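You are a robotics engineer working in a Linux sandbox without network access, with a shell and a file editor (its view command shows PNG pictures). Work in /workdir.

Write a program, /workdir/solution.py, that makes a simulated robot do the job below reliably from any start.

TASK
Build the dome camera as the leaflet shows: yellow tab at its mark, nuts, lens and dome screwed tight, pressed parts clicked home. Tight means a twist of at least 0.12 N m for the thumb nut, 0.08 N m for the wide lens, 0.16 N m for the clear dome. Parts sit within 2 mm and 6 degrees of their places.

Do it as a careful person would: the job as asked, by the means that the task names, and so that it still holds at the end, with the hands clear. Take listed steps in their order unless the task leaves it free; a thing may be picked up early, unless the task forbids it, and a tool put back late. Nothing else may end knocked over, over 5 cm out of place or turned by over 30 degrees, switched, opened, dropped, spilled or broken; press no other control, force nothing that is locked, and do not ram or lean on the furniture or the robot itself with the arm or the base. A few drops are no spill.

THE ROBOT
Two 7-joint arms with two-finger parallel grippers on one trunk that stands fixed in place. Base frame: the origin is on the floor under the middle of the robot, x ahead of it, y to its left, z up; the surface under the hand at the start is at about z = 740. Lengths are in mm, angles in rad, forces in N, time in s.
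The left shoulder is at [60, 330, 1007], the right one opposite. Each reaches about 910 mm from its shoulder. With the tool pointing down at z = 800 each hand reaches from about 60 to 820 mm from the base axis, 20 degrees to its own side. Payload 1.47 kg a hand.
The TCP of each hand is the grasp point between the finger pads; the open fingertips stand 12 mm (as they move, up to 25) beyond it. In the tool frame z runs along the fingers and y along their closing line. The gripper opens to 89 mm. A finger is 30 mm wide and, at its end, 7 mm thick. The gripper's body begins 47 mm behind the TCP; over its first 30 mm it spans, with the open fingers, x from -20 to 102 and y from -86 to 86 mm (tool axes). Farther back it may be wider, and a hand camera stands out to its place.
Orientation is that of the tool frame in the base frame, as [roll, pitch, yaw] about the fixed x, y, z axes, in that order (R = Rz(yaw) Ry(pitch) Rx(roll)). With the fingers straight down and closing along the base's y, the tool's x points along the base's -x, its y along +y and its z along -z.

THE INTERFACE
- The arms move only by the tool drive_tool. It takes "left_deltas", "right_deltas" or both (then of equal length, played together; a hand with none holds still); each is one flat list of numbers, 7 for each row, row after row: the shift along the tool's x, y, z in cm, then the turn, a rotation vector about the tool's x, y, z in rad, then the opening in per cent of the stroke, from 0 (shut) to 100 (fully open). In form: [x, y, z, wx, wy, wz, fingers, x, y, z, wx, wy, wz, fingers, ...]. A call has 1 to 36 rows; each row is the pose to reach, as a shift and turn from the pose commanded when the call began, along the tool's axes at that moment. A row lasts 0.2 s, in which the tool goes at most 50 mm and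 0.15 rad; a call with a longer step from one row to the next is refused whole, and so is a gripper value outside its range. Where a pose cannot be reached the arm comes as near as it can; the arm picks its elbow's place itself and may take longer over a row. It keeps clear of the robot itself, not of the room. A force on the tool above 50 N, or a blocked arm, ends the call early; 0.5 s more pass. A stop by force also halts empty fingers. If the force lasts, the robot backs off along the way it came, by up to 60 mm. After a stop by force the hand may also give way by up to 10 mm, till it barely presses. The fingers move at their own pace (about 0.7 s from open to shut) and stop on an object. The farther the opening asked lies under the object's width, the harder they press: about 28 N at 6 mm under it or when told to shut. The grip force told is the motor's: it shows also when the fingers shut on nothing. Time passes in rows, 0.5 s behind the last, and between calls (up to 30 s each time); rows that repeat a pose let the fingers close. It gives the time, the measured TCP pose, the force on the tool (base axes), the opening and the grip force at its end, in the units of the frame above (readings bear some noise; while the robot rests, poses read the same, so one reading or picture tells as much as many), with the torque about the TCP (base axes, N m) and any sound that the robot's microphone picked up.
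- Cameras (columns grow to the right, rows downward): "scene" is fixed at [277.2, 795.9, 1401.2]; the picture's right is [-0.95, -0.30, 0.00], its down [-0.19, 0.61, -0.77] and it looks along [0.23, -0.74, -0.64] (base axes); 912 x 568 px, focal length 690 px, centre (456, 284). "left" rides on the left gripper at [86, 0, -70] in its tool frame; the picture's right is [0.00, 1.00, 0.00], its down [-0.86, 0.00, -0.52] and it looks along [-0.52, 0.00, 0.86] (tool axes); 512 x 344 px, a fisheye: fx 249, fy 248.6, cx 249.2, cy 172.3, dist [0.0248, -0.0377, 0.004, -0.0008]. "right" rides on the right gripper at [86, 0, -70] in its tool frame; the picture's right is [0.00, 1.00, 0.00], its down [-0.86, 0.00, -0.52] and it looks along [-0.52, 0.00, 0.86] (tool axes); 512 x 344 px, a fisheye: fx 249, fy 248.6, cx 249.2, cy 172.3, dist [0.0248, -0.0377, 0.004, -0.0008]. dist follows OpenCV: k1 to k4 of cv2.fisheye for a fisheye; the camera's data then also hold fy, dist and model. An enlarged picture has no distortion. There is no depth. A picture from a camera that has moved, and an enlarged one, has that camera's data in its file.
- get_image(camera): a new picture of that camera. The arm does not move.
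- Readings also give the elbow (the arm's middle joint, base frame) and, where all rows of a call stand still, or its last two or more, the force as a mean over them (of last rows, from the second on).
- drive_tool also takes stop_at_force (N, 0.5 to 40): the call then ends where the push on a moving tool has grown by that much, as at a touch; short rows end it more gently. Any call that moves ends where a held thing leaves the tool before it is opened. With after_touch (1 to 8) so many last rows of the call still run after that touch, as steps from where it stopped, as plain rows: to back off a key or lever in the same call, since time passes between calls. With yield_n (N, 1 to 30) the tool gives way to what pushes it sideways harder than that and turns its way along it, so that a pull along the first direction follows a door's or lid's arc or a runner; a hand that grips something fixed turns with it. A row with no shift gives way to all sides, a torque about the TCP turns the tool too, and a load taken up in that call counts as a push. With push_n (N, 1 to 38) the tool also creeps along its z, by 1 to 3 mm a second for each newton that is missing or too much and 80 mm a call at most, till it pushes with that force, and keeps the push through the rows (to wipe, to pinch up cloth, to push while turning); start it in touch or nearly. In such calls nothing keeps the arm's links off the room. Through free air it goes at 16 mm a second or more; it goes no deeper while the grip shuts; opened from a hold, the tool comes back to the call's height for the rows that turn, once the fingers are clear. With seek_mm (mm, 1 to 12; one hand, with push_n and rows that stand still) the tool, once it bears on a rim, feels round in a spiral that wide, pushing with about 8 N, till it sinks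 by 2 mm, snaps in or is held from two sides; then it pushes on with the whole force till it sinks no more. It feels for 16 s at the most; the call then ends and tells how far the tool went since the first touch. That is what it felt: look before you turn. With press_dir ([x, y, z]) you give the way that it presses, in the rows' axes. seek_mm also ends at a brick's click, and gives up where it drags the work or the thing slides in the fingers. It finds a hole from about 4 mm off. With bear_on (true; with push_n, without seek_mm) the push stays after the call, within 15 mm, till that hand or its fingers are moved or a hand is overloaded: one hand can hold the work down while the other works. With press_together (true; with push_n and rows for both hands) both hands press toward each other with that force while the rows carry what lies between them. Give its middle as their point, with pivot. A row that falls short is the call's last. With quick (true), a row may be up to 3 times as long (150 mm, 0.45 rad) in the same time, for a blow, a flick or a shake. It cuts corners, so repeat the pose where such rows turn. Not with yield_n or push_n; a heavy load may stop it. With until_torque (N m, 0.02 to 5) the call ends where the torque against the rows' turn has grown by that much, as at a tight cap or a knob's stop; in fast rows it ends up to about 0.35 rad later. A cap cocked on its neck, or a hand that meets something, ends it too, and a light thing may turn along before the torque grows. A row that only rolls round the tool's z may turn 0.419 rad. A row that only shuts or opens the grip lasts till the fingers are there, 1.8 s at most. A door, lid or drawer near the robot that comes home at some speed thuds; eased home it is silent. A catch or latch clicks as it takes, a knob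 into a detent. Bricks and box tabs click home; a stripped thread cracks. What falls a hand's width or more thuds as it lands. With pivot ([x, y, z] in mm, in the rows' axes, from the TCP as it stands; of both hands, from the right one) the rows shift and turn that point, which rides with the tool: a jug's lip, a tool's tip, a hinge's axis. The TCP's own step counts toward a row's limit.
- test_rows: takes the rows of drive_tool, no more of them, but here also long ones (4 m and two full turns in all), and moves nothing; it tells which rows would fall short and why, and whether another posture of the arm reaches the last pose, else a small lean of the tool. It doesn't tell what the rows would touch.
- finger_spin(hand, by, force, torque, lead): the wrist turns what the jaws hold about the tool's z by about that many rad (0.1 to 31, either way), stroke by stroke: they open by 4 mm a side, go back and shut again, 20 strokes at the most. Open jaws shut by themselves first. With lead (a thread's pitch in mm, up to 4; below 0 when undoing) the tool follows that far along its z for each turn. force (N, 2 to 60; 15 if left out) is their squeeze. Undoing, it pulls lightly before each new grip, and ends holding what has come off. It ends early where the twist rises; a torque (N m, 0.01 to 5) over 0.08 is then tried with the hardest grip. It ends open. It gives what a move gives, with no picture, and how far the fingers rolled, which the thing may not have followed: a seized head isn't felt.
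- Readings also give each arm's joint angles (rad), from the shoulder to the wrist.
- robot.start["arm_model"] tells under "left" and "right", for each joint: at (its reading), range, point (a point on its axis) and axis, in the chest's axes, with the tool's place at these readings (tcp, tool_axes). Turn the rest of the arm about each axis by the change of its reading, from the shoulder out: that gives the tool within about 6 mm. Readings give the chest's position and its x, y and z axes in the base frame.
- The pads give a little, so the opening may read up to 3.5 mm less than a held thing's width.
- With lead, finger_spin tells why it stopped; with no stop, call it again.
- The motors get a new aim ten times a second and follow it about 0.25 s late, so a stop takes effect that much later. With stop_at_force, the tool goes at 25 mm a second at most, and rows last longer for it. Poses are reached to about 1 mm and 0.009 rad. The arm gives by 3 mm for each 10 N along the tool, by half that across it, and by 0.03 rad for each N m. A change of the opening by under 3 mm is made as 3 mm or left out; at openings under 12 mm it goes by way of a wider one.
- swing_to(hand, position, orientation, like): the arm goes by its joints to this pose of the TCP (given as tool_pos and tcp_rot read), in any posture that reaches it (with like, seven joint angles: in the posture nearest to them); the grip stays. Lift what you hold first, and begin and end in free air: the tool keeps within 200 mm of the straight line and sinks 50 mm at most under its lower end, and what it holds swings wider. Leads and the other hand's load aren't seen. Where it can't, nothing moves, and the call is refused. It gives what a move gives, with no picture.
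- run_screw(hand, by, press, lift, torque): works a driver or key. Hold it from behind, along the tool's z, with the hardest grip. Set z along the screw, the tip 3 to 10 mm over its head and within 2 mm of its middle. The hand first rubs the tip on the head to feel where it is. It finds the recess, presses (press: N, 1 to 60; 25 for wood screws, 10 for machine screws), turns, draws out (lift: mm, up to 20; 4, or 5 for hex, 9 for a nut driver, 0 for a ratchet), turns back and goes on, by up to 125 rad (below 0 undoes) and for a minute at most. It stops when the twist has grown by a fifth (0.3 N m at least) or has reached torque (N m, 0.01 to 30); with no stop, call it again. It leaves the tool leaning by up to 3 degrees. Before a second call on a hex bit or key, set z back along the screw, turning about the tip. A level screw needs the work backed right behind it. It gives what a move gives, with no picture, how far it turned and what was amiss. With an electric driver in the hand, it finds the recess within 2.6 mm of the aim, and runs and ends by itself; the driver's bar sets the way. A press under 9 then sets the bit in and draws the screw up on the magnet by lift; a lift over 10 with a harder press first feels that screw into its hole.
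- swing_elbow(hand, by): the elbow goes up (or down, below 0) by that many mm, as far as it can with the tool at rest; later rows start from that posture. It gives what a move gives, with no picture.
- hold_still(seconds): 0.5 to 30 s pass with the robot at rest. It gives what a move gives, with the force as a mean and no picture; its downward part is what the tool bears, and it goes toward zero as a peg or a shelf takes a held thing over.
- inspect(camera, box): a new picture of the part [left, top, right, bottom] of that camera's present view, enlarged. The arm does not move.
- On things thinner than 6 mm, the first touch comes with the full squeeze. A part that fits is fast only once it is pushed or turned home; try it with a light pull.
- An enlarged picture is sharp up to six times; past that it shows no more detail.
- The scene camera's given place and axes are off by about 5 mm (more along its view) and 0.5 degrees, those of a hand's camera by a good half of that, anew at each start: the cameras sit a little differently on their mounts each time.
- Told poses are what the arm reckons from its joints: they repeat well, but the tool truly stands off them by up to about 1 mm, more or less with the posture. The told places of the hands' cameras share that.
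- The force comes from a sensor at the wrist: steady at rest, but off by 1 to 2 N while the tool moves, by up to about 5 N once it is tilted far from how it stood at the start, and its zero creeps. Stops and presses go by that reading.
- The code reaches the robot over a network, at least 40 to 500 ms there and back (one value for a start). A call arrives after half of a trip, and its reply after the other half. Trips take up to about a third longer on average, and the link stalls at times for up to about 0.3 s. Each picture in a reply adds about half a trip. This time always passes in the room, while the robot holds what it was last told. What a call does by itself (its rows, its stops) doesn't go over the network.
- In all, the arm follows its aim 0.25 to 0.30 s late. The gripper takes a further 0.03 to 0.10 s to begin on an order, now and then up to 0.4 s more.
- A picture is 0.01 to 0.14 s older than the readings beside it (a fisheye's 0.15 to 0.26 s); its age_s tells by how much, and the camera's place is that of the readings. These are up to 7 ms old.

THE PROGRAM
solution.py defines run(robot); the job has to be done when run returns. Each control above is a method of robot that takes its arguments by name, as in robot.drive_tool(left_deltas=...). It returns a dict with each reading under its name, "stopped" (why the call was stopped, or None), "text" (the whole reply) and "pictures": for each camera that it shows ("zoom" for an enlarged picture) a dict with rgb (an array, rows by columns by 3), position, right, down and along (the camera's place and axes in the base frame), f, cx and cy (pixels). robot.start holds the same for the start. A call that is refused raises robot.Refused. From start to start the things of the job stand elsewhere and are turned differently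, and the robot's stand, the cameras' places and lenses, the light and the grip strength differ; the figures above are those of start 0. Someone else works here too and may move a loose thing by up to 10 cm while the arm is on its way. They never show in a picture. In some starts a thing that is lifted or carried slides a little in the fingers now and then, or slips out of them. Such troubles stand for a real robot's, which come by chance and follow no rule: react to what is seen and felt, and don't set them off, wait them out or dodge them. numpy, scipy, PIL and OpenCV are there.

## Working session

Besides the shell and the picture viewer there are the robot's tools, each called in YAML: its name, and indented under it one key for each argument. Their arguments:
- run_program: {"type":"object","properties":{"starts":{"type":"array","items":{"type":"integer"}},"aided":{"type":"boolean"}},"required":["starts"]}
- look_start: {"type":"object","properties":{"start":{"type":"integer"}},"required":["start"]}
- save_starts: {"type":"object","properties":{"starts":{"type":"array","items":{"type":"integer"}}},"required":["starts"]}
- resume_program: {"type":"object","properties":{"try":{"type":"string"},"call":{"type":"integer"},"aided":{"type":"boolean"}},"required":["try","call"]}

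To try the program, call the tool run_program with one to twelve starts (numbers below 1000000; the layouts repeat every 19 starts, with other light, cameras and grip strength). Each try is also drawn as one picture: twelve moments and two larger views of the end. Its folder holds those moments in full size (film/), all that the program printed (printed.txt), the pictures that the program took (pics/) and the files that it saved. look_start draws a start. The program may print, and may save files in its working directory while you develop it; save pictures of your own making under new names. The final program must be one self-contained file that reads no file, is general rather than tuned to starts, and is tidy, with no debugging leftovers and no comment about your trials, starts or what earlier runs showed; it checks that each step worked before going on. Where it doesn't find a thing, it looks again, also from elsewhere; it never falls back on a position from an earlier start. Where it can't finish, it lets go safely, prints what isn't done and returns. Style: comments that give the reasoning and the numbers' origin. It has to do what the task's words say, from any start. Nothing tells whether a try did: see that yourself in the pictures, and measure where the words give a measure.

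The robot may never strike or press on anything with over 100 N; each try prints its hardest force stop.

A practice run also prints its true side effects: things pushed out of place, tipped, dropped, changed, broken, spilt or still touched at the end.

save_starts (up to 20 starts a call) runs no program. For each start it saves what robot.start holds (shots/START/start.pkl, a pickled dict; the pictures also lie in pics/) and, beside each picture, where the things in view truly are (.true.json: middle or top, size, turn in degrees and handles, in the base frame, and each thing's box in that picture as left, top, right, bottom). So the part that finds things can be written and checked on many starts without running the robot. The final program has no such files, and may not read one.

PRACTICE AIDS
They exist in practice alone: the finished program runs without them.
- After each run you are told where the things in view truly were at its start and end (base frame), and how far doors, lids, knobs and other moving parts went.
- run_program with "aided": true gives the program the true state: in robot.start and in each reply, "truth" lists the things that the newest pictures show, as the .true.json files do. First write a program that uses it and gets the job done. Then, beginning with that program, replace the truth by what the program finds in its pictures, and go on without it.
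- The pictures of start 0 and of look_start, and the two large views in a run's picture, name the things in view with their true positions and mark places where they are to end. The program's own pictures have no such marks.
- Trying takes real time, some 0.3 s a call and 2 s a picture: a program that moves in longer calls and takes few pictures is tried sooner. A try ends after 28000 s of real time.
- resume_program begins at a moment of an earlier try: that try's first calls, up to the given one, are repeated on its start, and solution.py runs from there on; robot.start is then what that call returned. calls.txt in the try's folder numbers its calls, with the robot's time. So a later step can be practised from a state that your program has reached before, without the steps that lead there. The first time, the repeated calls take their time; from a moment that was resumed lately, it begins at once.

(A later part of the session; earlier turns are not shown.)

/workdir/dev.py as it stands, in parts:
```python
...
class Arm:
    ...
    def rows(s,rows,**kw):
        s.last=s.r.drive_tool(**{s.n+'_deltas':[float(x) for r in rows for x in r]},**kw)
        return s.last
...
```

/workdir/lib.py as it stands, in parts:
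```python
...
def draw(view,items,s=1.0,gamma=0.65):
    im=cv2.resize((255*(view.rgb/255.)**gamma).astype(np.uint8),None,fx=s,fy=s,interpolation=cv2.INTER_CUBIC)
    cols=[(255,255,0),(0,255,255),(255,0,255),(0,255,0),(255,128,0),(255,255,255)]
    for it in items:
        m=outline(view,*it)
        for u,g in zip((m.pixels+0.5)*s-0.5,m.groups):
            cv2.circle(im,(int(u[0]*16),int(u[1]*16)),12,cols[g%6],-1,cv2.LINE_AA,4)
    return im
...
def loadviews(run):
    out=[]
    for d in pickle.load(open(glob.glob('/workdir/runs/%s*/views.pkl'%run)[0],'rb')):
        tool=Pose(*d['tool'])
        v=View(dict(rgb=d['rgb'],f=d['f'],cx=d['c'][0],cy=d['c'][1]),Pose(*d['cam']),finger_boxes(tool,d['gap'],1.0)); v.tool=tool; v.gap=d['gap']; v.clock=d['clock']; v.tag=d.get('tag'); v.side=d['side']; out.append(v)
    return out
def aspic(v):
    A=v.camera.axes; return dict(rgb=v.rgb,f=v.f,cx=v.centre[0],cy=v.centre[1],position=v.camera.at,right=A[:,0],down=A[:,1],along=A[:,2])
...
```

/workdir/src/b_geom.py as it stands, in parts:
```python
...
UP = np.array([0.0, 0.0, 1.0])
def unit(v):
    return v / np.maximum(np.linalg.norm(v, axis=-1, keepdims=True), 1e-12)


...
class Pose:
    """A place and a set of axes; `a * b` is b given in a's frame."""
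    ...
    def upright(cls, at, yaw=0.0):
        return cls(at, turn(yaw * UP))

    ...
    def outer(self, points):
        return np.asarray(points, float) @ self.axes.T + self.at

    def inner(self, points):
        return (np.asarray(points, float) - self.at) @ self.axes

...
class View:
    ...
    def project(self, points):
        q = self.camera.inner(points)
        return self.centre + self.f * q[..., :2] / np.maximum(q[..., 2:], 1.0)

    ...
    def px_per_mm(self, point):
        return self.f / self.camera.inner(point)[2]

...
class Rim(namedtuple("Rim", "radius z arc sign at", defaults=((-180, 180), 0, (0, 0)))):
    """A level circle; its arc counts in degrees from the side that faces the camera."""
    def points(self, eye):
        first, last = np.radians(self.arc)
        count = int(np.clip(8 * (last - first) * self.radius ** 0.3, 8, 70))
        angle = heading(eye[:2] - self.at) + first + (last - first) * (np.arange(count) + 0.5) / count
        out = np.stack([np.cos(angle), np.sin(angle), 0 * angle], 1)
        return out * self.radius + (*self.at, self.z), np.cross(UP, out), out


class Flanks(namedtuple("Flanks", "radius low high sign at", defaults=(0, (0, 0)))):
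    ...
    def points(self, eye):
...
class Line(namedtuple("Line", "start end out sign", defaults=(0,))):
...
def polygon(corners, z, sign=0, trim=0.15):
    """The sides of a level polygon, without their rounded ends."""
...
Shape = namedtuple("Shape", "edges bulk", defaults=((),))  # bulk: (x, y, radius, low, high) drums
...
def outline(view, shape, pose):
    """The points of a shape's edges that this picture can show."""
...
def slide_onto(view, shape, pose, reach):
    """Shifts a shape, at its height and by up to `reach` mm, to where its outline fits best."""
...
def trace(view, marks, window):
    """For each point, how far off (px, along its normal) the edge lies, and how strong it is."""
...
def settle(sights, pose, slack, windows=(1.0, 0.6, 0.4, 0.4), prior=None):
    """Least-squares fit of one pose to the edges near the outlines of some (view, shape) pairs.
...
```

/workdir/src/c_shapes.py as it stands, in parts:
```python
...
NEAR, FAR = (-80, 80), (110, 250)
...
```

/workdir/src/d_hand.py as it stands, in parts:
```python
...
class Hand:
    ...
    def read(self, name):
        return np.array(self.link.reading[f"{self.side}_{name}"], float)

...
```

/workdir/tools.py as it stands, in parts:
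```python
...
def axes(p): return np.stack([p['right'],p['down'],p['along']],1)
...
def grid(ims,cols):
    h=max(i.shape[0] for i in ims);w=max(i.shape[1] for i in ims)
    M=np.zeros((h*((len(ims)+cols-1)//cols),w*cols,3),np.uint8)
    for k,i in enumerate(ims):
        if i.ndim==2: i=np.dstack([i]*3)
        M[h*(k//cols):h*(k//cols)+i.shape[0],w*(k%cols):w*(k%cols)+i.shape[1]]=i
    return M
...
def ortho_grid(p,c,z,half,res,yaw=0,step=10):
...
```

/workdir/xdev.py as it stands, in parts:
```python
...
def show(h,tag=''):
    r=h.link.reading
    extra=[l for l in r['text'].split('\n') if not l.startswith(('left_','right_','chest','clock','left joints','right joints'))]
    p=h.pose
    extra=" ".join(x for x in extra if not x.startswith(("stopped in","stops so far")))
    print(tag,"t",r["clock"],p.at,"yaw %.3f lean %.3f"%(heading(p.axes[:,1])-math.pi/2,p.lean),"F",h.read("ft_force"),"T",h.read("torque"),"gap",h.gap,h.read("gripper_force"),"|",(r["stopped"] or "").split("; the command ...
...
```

run_program:
  starts: [0,38,57]

```text
start 0: the program ran to its end; ended at 253 s after 143 calls; force stops 0; side effects: none; picture: runs/015_start0/film.png
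truly, at the start (base frame, mm): camera base middle [524.0, 42.0, 752.0], turned 129.0 degrees; spacer sleeve middle [506.0, 176.0, 745.0], turned 43.0 degrees; spacer sleeve middle [659.0, 41.0, 745.0], turned -25.0 degrees; spacer sleeve middle [386.0, 10.0, 745.0], turned 13.0 degrees; round board middle [598.0, 287.0, 763.0], turned -118.0 degrees; drying capsule middle [526.0, 372.0, 755.0], turned -29.0 degrees; light seal middle [414.0, -163.0, 753.0], turned 93.0 degrees; dome liner middle [622.0, -170.0, 760.0], turned 62.0 degrees; thumb nut middle [561.0, 207.0, 754.0], turned -130.0 degrees; thumb nut middle [485.0, 292.0, 754.0], turned -104.0 degrees; thumb nut middle [512.0, 319.0, 754.0], turned 47.0 degrees; microphone middle [512.0, 436.0, 755.0], turned 136.0 degrees; radio card middle [477.0, 399.0, 751.0], turned 153.0 degrees; night module middle [720.0, 67.0, 750.0], turned -51.0 degrees; infrared ring middle [511.0, -159.0, 755.0], turned 153.0 degrees; wide lens middle [408.0, -251.0, 754.0], turned -1.0 degrees
truly, at the end (base frame, mm): camera base middle [524.0, 42.0, 752.0], turned 129.0 degrees; spacer sleeve middle [506.0, 176.0, 745.0], turned 43.0 degrees; spacer sleeve middle [659.0, 41.0, 745.0], turned -25.0 degrees; spacer sleeve middle [386.0, 10.0, 745.0], turned 13.0 degrees; round board middle [598.0, 287.0, 763.0], turned -118.0 degrees; drying capsule middle [526.0, 372.0, 755.0], turned -29.0 degrees; light seal middle [414.0, -163.0, 753.0], turned 93.0 degrees; dome liner middle [622.0, -170.0, 760.0], turned 62.0 degrees; thumb nut middle [561.0, 207.0, 754.0], turned -130.0 degrees; thumb nut middle [485.0, 292.0, 754.0], turned -104.0 degrees; thumb nut middle [512.0, 319.0, 754.0], turned 47.0 degrees; microphone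 middle [512.0, 436.0, 755.0], turned 136.0 degrees; radio card middle [477.0, 399.0, 751.0], turned 153.0 degrees; night module middle [720.0, 67.0, 750.0], turned -51.0 degrees; infrared ring middle [511.0, -159.0, 755.0], turned 153.0 degrees; wide lens middle [408.0, -251.0, 754.0], turned -1.0 degrees
0.9811320754716981 [ 83.05   2.46 -68.56]
0.9643835616438357 [ 81.35  -1.97 -64.52]
real 255

start 38: the program ran to its end; ended at 289 s after 139 calls; force stops 0; side effects: none; picture: runs/015_start38/film.png
truly, at the start (base frame, mm): camera base middle [524.0, 42.0, 752.0], turned 129.0 degrees; spacer sleeve middle [506.0, 176.0, 745.0], turned 43.0 degrees; spacer sleeve middle [659.0, 41.0, 745.0], turned -25.0 degrees; spacer sleeve middle [386.0, 10.0, 745.0], turned 13.0 degrees; round board middle [598.0, 287.0, 763.0], turned -118.0 degrees; drying capsule middle [526.0, 372.0, 755.0], turned -29.0 degrees; light seal middle [414.0, -163.0, 753.0], turned 93.0 degrees; dome liner middle [622.0, -170.0, 760.0], turned 62.0 degrees; thumb nut middle [561.0, 207.0, 754.0], turned -130.0 degrees; thumb nut middle [485.0, 292.0, 754.0], turned -104.0 degrees; thumb nut middle [512.0, 319.0, 754.0], turned 47.0 degrees; microphone middle [512.0, 436.0, 755.0], turned 136.0 degrees; radio card middle [477.0, 399.0, 751.0], turned 153.0 degrees; night module middle [720.0, 67.0, 750.0], turned -51.0 degrees; infrared ring middle [511.0, -159.0, 755.0], turned 153.0 degrees; wide lens middle [408.0, -251.0, 754.0], turned -1.0 degrees
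truly, at the end (base frame, mm): camera base middle [524.0, 42.0, 752.0], turned 129.0 degrees; spacer sleeve middle [506.0, 176.0, 745.0], turned 43.0 degrees; spacer sleeve middle [659.0, 41.0, 745.0], turned -25.0 degrees; spacer sleeve middle [386.0, 10.0, 745.0], turned 13.0 degrees; round board middle [598.0, 287.0, 763.0], turned -118.0 degrees; drying capsule middle [526.0, 372.0, 755.0], turned -29.0 degrees; light seal middle [414.0, -163.0, 753.0], turned 93.0 degrees; dome liner middle [622.0, -170.0, 760.0], turned 62.0 degrees; thumb nut middle [561.0, 207.0, 754.0], turned -130.0 degrees; thumb nut middle [485.0, 292.0, 754.0], turned -104.0 degrees; thumb nut middle [512.0, 319.0, 754.0], turned 47.0 degrees; microphone middle [512.0, 436.0, 755.0], turned 136.0 degrees; radio card middle [477.0, 399.0, 751.0], turned 153.0 degrees; night module middle [720.0, 67.0, 750.0], turned -51.0 degrees; infrared ring middle [511.0, -159.0, 755.0], turned 153.0 degrees; wide lens middle [408.0, -251.0, 754.0], turned -1.0 degrees
0.977961432506887 [ 83.8    3.54 -66.39]
0.9603174603174603 [ 84.6   -0.46 -70.78]
real 280

start 57: the program ran to its end; ended at 255 s after 139 calls; force stops 0; side effects: none; picture: runs/015_start57/film.png
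truly, at the start (base frame, mm): camera base middle [524.0, 42.0, 752.0], turned 129.0 degrees; spacer sleeve middle [506.0, 176.0, 745.0], turned 43.0 degrees; spacer sleeve middle [659.0, 41.0, 745.0], turned -25.0 degrees; spacer sleeve middle [386.0, 10.0, 745.0], turned 13.0 degrees; round board middle [599.0, 287.0, 763.0], turned -118.0 degrees; drying capsule middle [526.0, 372.0, 755.0], turned -29.0 degrees; light seal middle [414.0, -163.0, 753.0], turned 93.0 degrees; dome liner middle [622.0, -171.0, 760.0], turned 62.0 degrees; thumb nut middle [561.0, 206.0, 754.0], turned -130.0 degrees; thumb nut middle [486.0, 292.0, 754.0], turned -104.0 degrees; thumb nut middle [512.0, 319.0, 754.0], turned 47.0 degrees; microphone middle [512.0, 436.0, 755.0], turned 136.0 degrees; radio card middle [477.0, 399.0, 751.0], turned 153.0 degrees; night module middle [720.0, 67.0, 750.0], turned -51.0 degrees; infrared ring middle [511.0, -159.0, 755.0], turned 153.0 degrees; wide lens middle [408.0, -251.0, 754.0], turned -1.0 degrees
truly, at the end (base frame, mm): camera base middle [524.0, 42.0, 752.0], turned 129.0 degrees; spacer sleeve middle [506.0, 176.0, 745.0], turned 43.0 degrees; spacer sleeve middle [659.0, 41.0, 745.0], turned -25.0 degrees; spacer sleeve middle [386.0, 10.0, 745.0], turned 13.0 degrees; round board middle [599.0, 287.0, 763.0], turned -118.0 degrees; drying capsule middle [526.0, 372.0, 755.0], turned -29.0 degrees; light seal middle [414.0, -163.0, 753.0], turned 93.0 degrees; dome liner middle [622.0, -171.0, 760.0], turned 62.0 degrees; thumb nut middle [561.0, 206.0, 754.0], turned -130.0 degrees; thumb nut middle [486.0, 292.0, 754.0], turned -104.0 degrees; thumb nut middle [512.0, 319.0, 754.0], turned 47.0 degrees; microphone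 middle [512.0, 436.0, 755.0], turned 136.0 degrees; radio card middle [477.0, 399.0, 751.0], turned 153.0 degrees; night module middle [720.0, 67.0, 750.0], turned -51.0 degrees; infrared ring middle [458.0, -198.0, 755.0], turned 153.0 degrees; wide lens middle [408.0, -251.0, 754.0], turned -1.0 degrees
0.978494623655914 [ 85.03  -0.33 -66.98]
0.977961432506887 [ 82.3    3.41 -65.09]
real 257
```

```bash
cd /workdir && cat > t10.py <<'EOF'
from lib import *
V=loadviews('015_start0'); W=loadviews('015_start38')
def g(v): return (255*(v.rgb/255.)**0.6).astype(np.uint8)
ims=[g(v) for v in V if v.tag=='module']+[g(v) for v in W if v.tag=='module'][:1]+[g(v) for v in V if v.tag=='card']+[g(v) for v in V if v.tag=='housing'][:2]+[g(v) for v in V if v.tag=='liner'][:1]+[g(v) for v in W if v.tag=='dome'][:1]
show(grid([cv2.resize(i,(480,480)) for i in ims],4))
EOF
python3 t10.py
```

```text
(no output)
```

View /workdir/tmp/m.png

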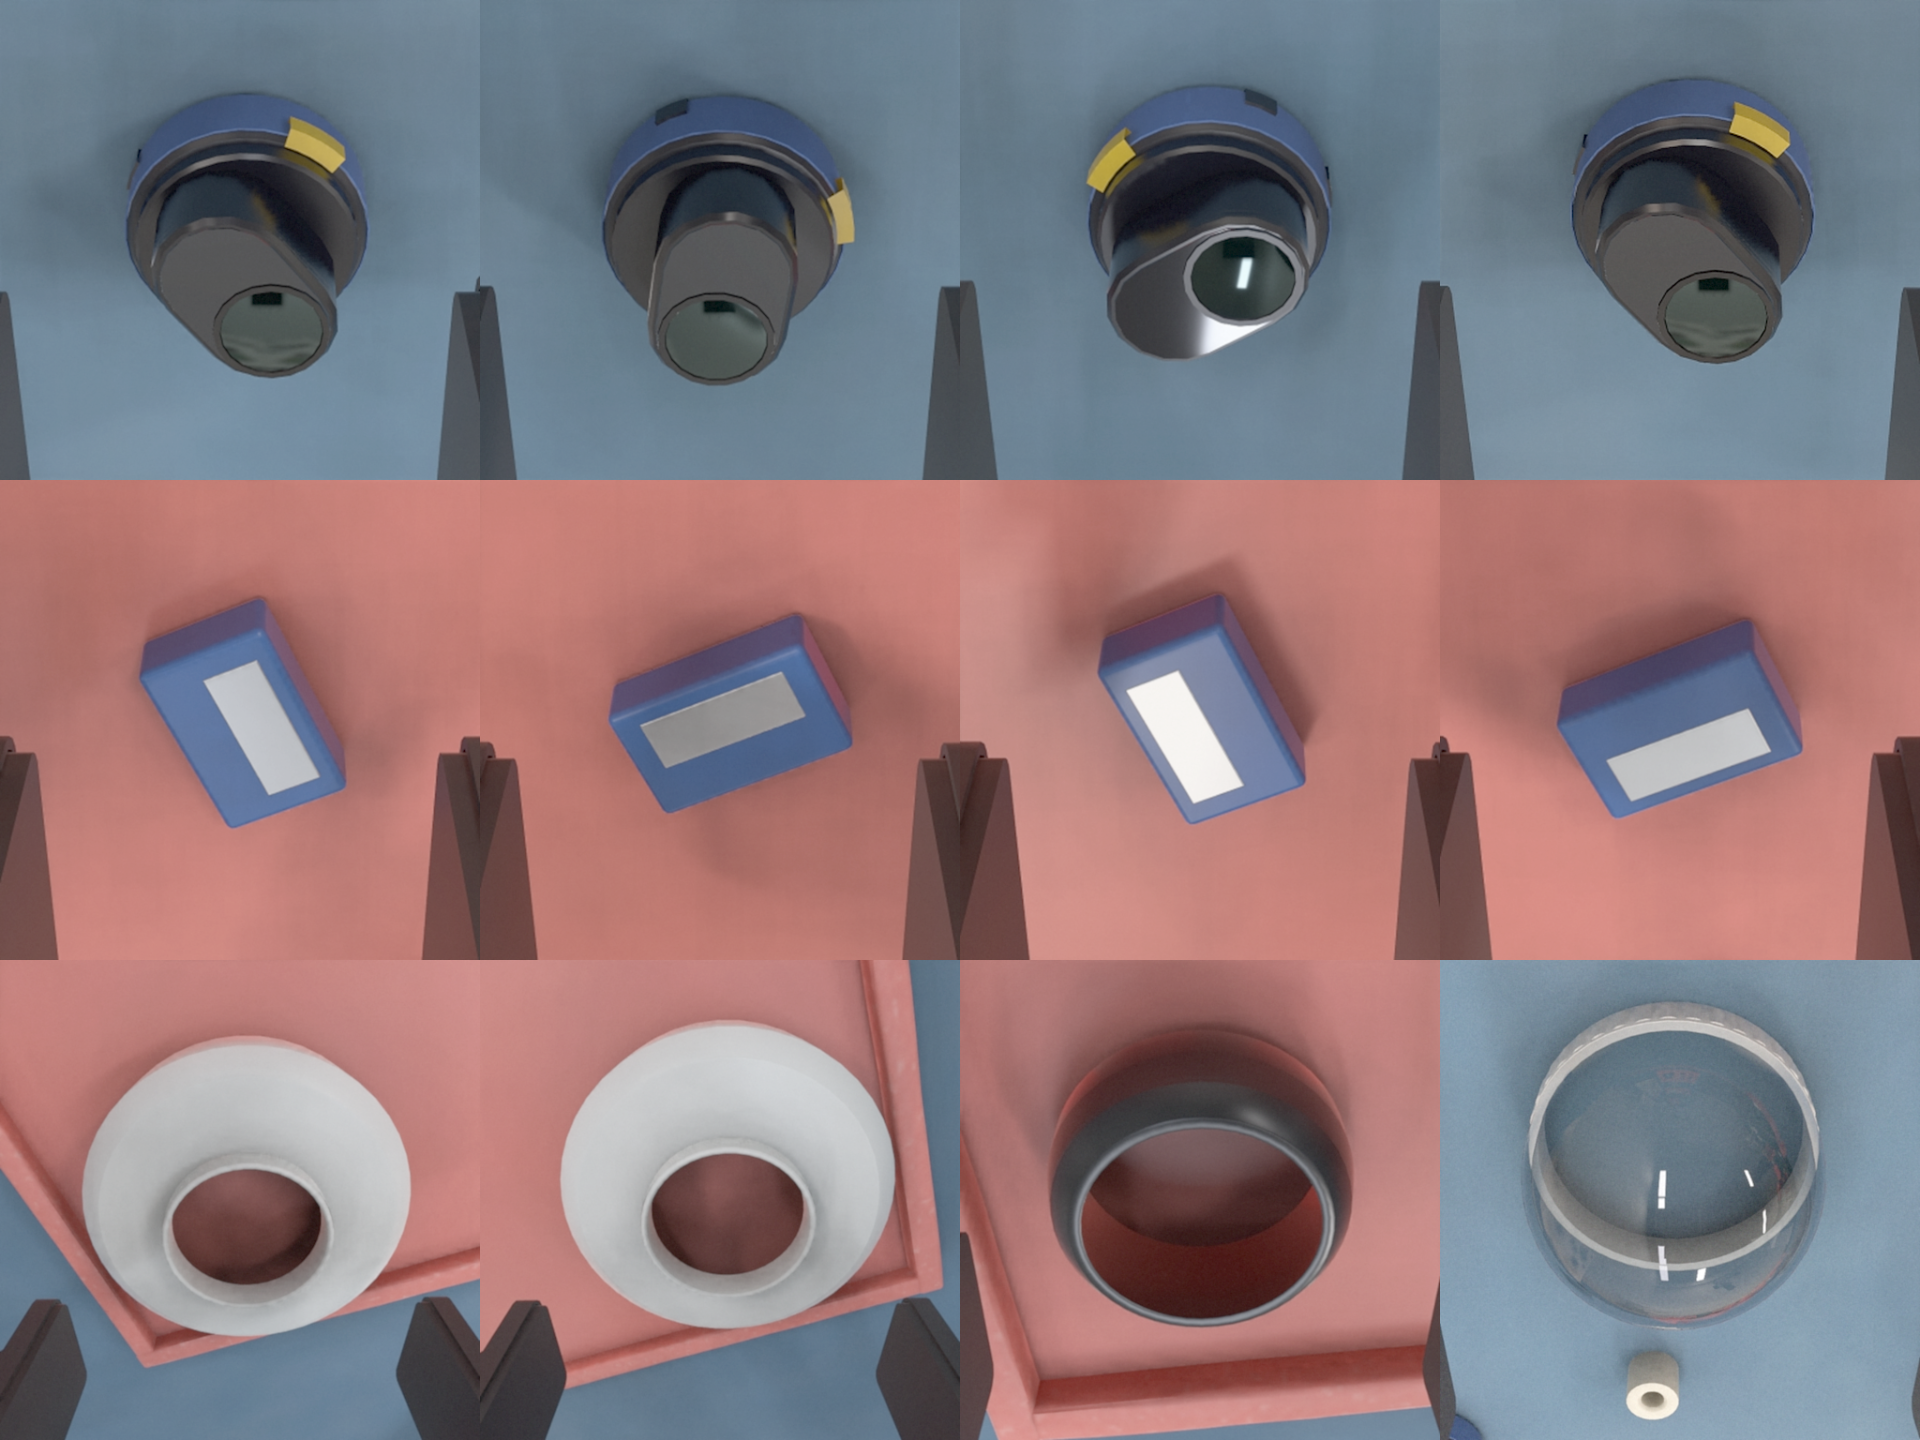

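```bash
cd /workdir && cat > t10.py <<'EOF'
from lib import *
V=loadviews('015_start0')
M=[v for v in V if v.tag=='module']; C=[v for v in V if v.tag=='card']
ims=[T.ortho_grid(aspic(v),(720,66.5),z,17,0.075,np.radians(-51),5) for z in (747.3,758.5) for v in M]
ims=ims[:3]+[T.ortho_grid(aspic(C[0]),(477,399),755,17,0.075,np.radians(153),5)]+ims[3:]+[T.ortho_grid(aspic(C[2]),(477,399),755,17,0.075,np.radians(153),5)]
show(grid(ims,4))
EOF
python3 t10.py
```

```text
(no output)
```

View /workdir/tmp/m.png

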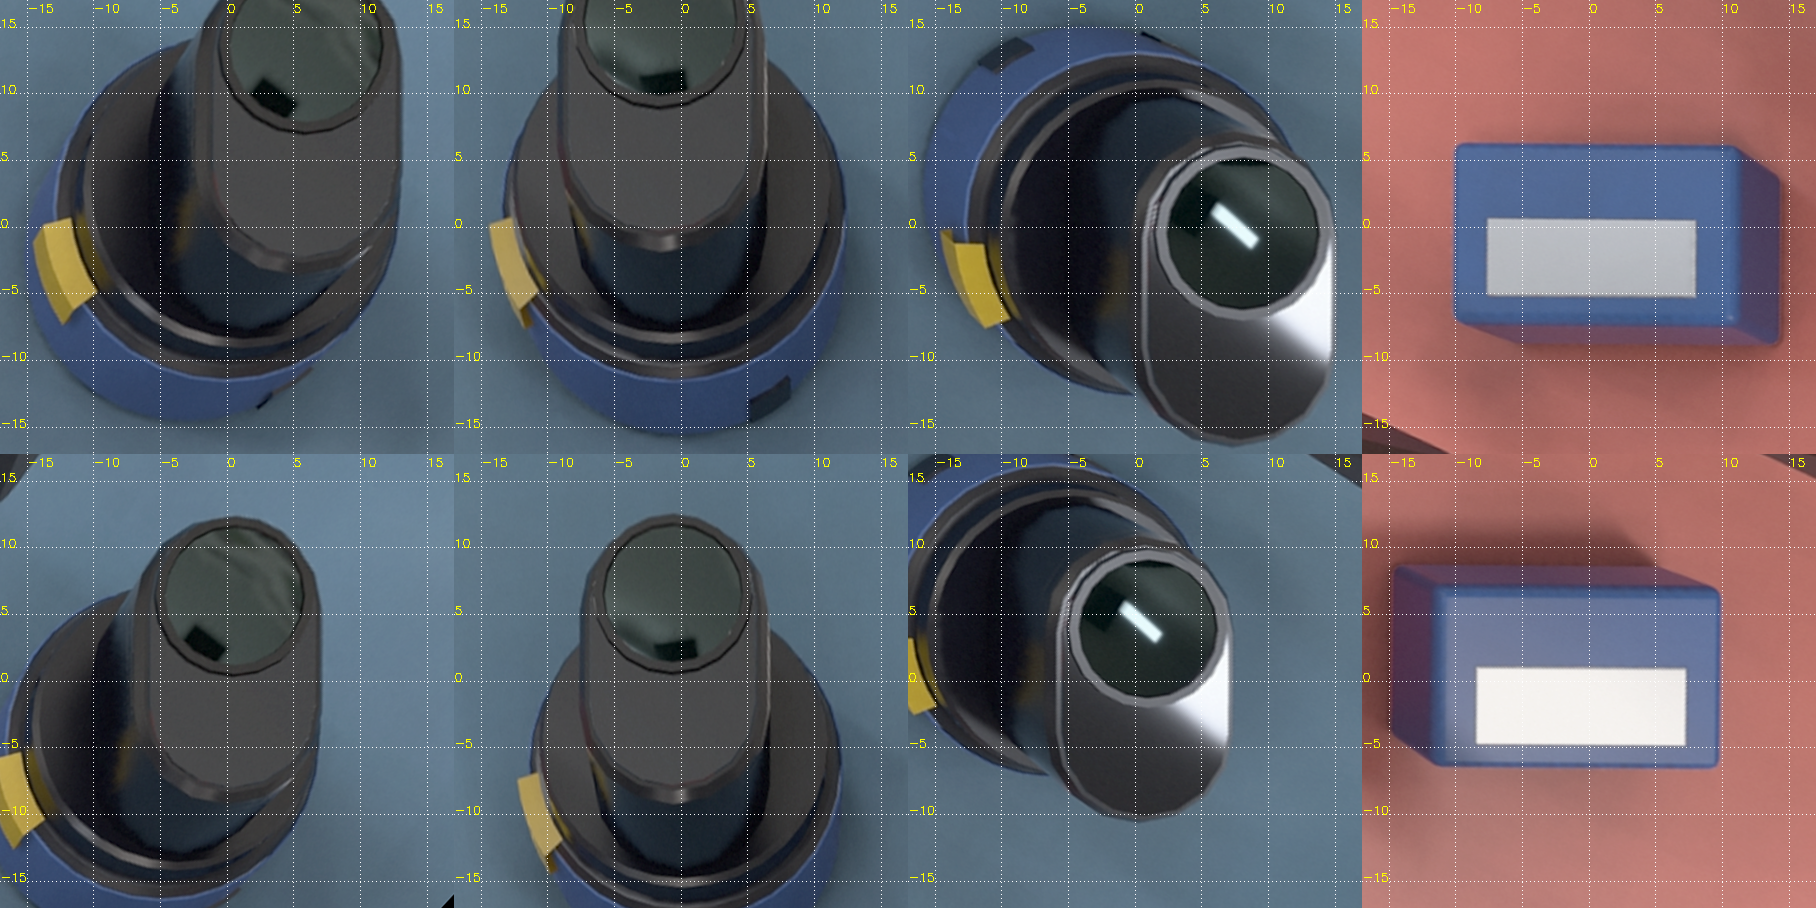

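```bash
cd /workdir && python3 - <<'EOF'
s=open('src/c_shapes.py').read()
a=s.index('LINER =')
s=s[:a]+'''LINER = Shape([Rim(19.5, 23.6), Rim(25.3, 0.5, (-50, 50), 1), Rim(21, 23.6, (140, 220), 1)])
HOUSING = Shape([Rim(55.5, 0, (-35, 35)), Rim(55, 26, (-120, 120)), Rim(25, 43, (-60, 60), 1), Rim(27, 43, FAR)])
DOME = Shape([Rim(30, 0, NEAR), Rim(27.5, 9), Rim(29.5, 9, FAR)])
MODULE = Shape([Rim(12.6, 0, (-50, 50)), Rim(12.4, 7, NEAR, 1), Rim(5.2, 19.7, at=(0, 5)),
                Line((-7, -3, 18.7), (-7, 3, 18.7), (-1, 0, 0)), Line((7, -3, 18.7), (7, 3, 18.7), (1, 0, 0)),
                *polygon([(-11.1, 0), (-13.3, 0), (-11.5, -6.6), (-9.6, -5.5)], 7.5, -1)],
               [(0, -3, 7, 9, 18.5), (0, 3, 7, 9, 18.5)])
'''+'''

def rectangle(x, y, half_x, half_y):
    return [(x - half_x, y - half_y), (x + half_x, y - half_y), (x + half_x, y + half_y), (x - half_x, y + half_y)]


CARD = Shape([*polygon(rectangle(0, -2, 7.8, 2.9), 7, -1), *polygon(rectangle(0, 0, 10.7, 6.7), 6.7),
              *polygon(rectangle(0, 0, 10.8, 6.8), 0.3)], [(-4, 0, 6.6, 0, 6.5), (4, 0, 6.6, 0, 6.5)])
'''
open('src/c_shapes.py','w').write(s)
EOF
cat > ba.py <<'EOF'
import sys
from lib import *
J=dict(base=('BASE',(524,42,740),129),sleeve=('SLEEVE',(386,10,740),0),seal=('SEAL',(414,-163,748),0),lens=('LENS',(408,-251,748),0),ir=('IR_RING',(511,-159,748),0),liner=('LINER',(622,-170,748),0),
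housing=('HOUSING',(584,-310,748),0),dome=('DOME',(651,-29,740),0),module=('MODULE',(720,67,740),-51),board=('BOARD',(598,287,748),-118),nut=('NUT',(485,292,748),0),capsule=('CAPSULE',(526,372,748),0),mic=('MICROPHONE',(512,436,748),0),card=('CARD',(477,399,748),153))
RUNS=[loadviews('015_start%d'%k) for k in (0,38,57)]
def vary(e,d):
    if isinstance(e,Rim): return e._replace(radius=e.radius+d[0],z=e.z+d[1])
    if isinstance(e,Flanks): return e._replace(radius=e.radius+d[0])
    o=np.array(e.out)*d[0]+d[1]*UP; return e._replace(start=e.start+o,end=e.end+o)
def ba(tag,adjust=True):
    name,at,yaw=J[tag]; sh=globals()[name]
    V=[(k*2+(v.side=='left'),v) for k,R in enumerate(RUNS) for v in R if v.tag==tag and not(tag=='ir' and k==2)]
    P=[]
    for k,v in V:
        p=slide_onto(v,sh,Pose.upright(at,np.radians(yaw)),5)
        P.append(settle([(v,sh)],p,(5,5,0.3,1e-4,1e-4,0.05 if yaw else 1e-5)).pose)
    ne=len(sh.edges); D=np.zeros((ne,2)); X=np.array([[*p.at,p.yaw] for p in P]); ks=np.array([k for k,v in V])
    for w in ((0.8,0.5,0.4,0.3) if adjust else ()):
        cur=Shape([vary(e,d) for e,d in zip(sh.edges,D)],sh.bulk); rows=[];rhs=[]
        n=2*ne+4*len(V)
        for i,(k,v) in enumerate(V):
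            pose=Pose.upright(X[i,:3],X[i,3]); m=outline(v,cur,pose); sc=v.px_per_mm(pose.at)
            o,s=trace(v,m,max(w*sc,1.5)); o=o/sc; wt=np.where(s>1.5,s/(s+4),0)/np.sqrt(1+(o/0.12)**2)/0.3
            eye=pose.inner(v.eye); pcs=[e.points(eye) for e in cur.edges]; allp=np.concatenate([p[0] for p in pcs]); out=np.concatenate([p[2] for p in pcs])
            idx=[np.argmin(((allp-q)**2).sum(1)) for q in m.points]; out=out[idx]
            def dd(dp): return ((v.project(pose.outer(m.points)+dp*0.01)-m.pixels)*m.normals).sum(1)/0.01/sc
            A=np.zeros((len(o),n)); r=np.arange(len(o))
            A[r,2*m.groups]=dd(out@pose.axes.T); A[r,2*m.groups+1]=dd(UP)
            for j in range(3): A[:,2*ne+4*i+j]=dd(np.eye(3)[j])
            A[:,2*ne+4*i+3]=dd(np.cross(UP,m.points)@pose.axes.T)
            rows.append(A*wt[:,None]); rhs.append(o*wt)
        def prior(c,val,s):
            a=np.zeros(n)
            for j,x in c.items(): a[j]+=x
            rows.append(a[None]/s); rhs.append([val/s])
        for j,e in enumerate(sh.edges):
            prior({2*j:1},-D[j,0],0.5); prior({2*j+1:1},-D[j,1],0.15 if getattr(e,'z',9)<1 else 0.6)
        for i in range(len(V)):
            same=np.where(ks==ks[i])[0]; b=2*ne+4*i
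            prior({b+2:1},at[2]-X[i,2],0.5)
            for j in (0,1,3):
                c={2*ne+4*q+j:-1/len(same) for q in same}; c[b+j]+=1
                prior(c,X[same,j].mean()-X[i,j],0.35 if j<2 else 0.004)
            prior({b+3:1},np.radians(yaw)-X[i,3],0.02); prior({b:1},at[0]-X[i,0],1.5); prior({b+1:1},at[1]-X[i,1],1.5)
        x=np.linalg.lstsq(np.concatenate(rows),np.concatenate(rhs),rcond=None)[0]
        D+=x[:2*ne].reshape(-1,2); X+=x[2*ne:].reshape(-1,4)
    cur=Shape([vary(e,d) for e,d in zip(sh.edges,D)],sh.bulk)
    F=[settle([(v,cur)],slide_onto(v,cur,Pose.upright(at,np.radians(yaw)),5),(5,5,0.5,1e-4,1e-4,0.05 if yaw else 1e-5)) for k,v in V]
    Q=np.array([[*f.pose.at,np.degrees(f.pose.yaw)] for f in F]); E=Q-[Q[ks==k].mean(0) for k in ks]
    fw=np.array([unit((Q[i,:3]-v.eye)*[1,1,0])@E[i,:3] for i,(k,v) in enumerate(V)])
    print(name,'z %.2f+-%.2f'%(Q[:,2].mean()-at[2],Q[:,2].std()),'fwd bias %.2f'%fw.mean(),'scatter',E.std(0),'yaw %.1f'%Q[:,3].mean(),'sup %.2f min %.2f'%(np.mean([f.support for f in F]),min(f.support for f in F)))
    if adjust:
        good=np.zeros(ne); cnt=np.zeros(ne)
        for (k,v),f in zip(V,F):
            m=outline(v,cur,f.pose); sc=v.px_per_mm(f.pose.at); o,s=trace(v,m,max(0.4*sc,1.5))
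            np.add.at(cnt,m.groups,1); np.add.at(good,m.groups,(s>1.5)&(abs(o/sc)<max(0.2,1/sc)))
        print('   ','; '.join(('R%.2f z%.2f'%(e.radius,e.z) if isinstance(e,Rim) else 'F%.2f'%e.radius if isinstance(e,Flanks) else 'L%+.2f z%+.2f'%tuple(d))+' (%.0f%%)'%(100*g/max(c,1)) for e,d,g,c in zip(cur.edges,D,good,cnt)))
    return [draw(v,[(cur,f.pose)],0.8) for (k,v),f in zip(V,F)]
if __name__=='__main__':
    adj=sys.argv[1]=='1'; ims=[]
    for t in sys.argv[2:] or J: ims+=ba(t,adj)[1::4][:1 if len(sys.argv)<3 else 4]
    show(grid(ims,5))
EOF
python3 ba.py 1
```

```text
BASE z 0.01+-0.34 fwd bias -0.17 scatter [0.16 0.22 0.23 0.1 ] yaw 128.7 sup 0.88 min 0.82
    R55.46 z3.31 (100%); R51.79 z9.85 (97%); R50.22 z9.70 (98%); L-0.19 z+0.41 (100%); L+0.31 z+0.35 (100%); L-0.16 z+0.38 (100%); R1.64 z24.71 (73%); R1.54 z24.52 (79%); R1.54 z24.45 (83%); F2.34 (75%); F2.43 (82%); F2.39 (86%)
SLEEVE z -0.08+-0.14 fwd bias -0.18 scatter [0.21 0.28 0.09 0.  ] yaw -0.0 sup 1.00 min 0.99
    R6.41 z10.35 (100%); R2.84 z9.72 (100%); R6.58 z-0.11 (100%)
SEAL z -0.39+-0.12 fwd bias -0.20 scatter [0.21 0.17 0.11 0.  ] yaw -0.0 sup 0.99 min 0.96
    R18.31 z9.34 (98%); R15.46 z9.17 (97%); R18.40 z-0.26 (100%)
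LENS z -0.17+-0.15 fwd bias -0.20 scatter [0.16 0.16 0.06 0.  ] yaw 0.0 sup 0.88 min 0.82
    R14.80 z11.11 (100%); R14.98 z-0.22 (66%); R11.39 z12.45 (92%); F14.92 (98%)
IR_RING z -0.25+-0.16 fwd bias -0.08 scatter [0.23 0.14 0.12 0.  ] yaw -0.0 sup 0.78 min 0.75
    R22.36 z1.38 (94%); R16.53 z0.95 (75%); R16.94 z7.92 (86%); R11.40 z14.77 (48%); R12.72 z13.73 (86%)
LINER z -0.23+-0.36 fwd bias 0.04 scatter [0.32 0.08 0.35 0.  ] yaw 0.0 sup 0.83 min 0.73
    R19.49 z22.36 (85%); R26.22 z0.49 (57%); R20.96 z23.00 (100%)
HOUSING z -0.25+-0.13 fwd bias -0.19 scatter [0.19 0.2  0.12 0.  ] yaw 0.0 sup 0.82 min 0.79
    R55.54 z0.01 (100%); R55.52 z25.48 (97%); R25.13 z39.97 (100%); R26.89 z42.85 (36%)
DOME z -0.00+-0.21 fwd bias -0.01 scatter [0.09 0.19 0.2  0.  ] yaw 0.0 sup 0.96 min 0.95
    R29.59 z-0.00 (94%); R27.38 z9.08 (96%); R29.34 z9.01 (99%)
MODULE z 0.17+-0.29 fwd bias 0.08 scatter [0.35 0.27 0.14 0.77] yaw -51.0 sup 0.77 min 0.69
    R12.55 z-0.02 (79%); R12.47 z7.96 (76%); R5.36 z19.93 (68%); L-0.04 z+0.26 (72%); L+0.14 z-0.01 (81%); L-0.39 z+0.09 (91%); L+0.10 z-0.35 (67%); L+0.34 z+0.21 (97%); L-0.17 z-0.24 (76%)
BOARD z 0.15+-0.34 fwd bias -0.43 scatter [0.4  0.29 0.26 0.04] yaw -118.1 sup 0.91 min 0.80
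    R47.37 z1.72 (94%); R3.07 z1.96 (94%); R3.09 z1.92 (87%); R3.05 z1.91 (89%); R15.85 z29.57 (92%); R13.17 z25.81 (88%); R8.35 z6.97 (97%); R9.17 z6.95 (83%)
NUT z -0.03+-0.09 fwd bias -0.14 scatter [0.16 0.22 0.08 0.  ] yaw -0.0 sup 0.99 min 0.93
    R2.90 z11.20 (100%); R7.50 z10.85 (95%); R7.79 z3.02 (100%)
CAPSULE z -0.06+-0.14 fwd bias -0.18 scatter [0.2  0.3  0.09 0.  ] yaw -0.0 sup 0.90 min 0.83
    R6.82 z12.59 (100%); R6.83 z12.45 (85%); R7.23 z0.25 (82%); F6.90 (98%)
MICROPHONE z -0.05+-0.15 fwd bias -0.10 scatter [0.24 0.19 0.11 0.  ] yaw -0.0 sup 1.00 min 0.99
    R4.53 z13.43 (100%); R5.39 z13.26 (100%); R5.94 z0.26 (100%)
CARD z -0.11+-0.18 fwd bias -0.24 scatter [0.19 0.29 0.14 0.07] yaw 152.5 sup 0.97 min 0.95
    L+0.05 z-0.52 (100%); L+0.05 z-0.33 (100%); L-0.03 z-0.47 (100%); L+0.09 z-0.30 (100%); L+0.22 z-0.79 (100%); L+0.12 z-0.58 (97%); L-0.07 z-0.39 (99%); L+0.19 z-0.64 (100%); L+0.24 z+0.08 (96%); L+0.03 z+0.03 (87%); L+0.11 z-0.05 (94%); L+0.07 z+0.04 (84%)
```

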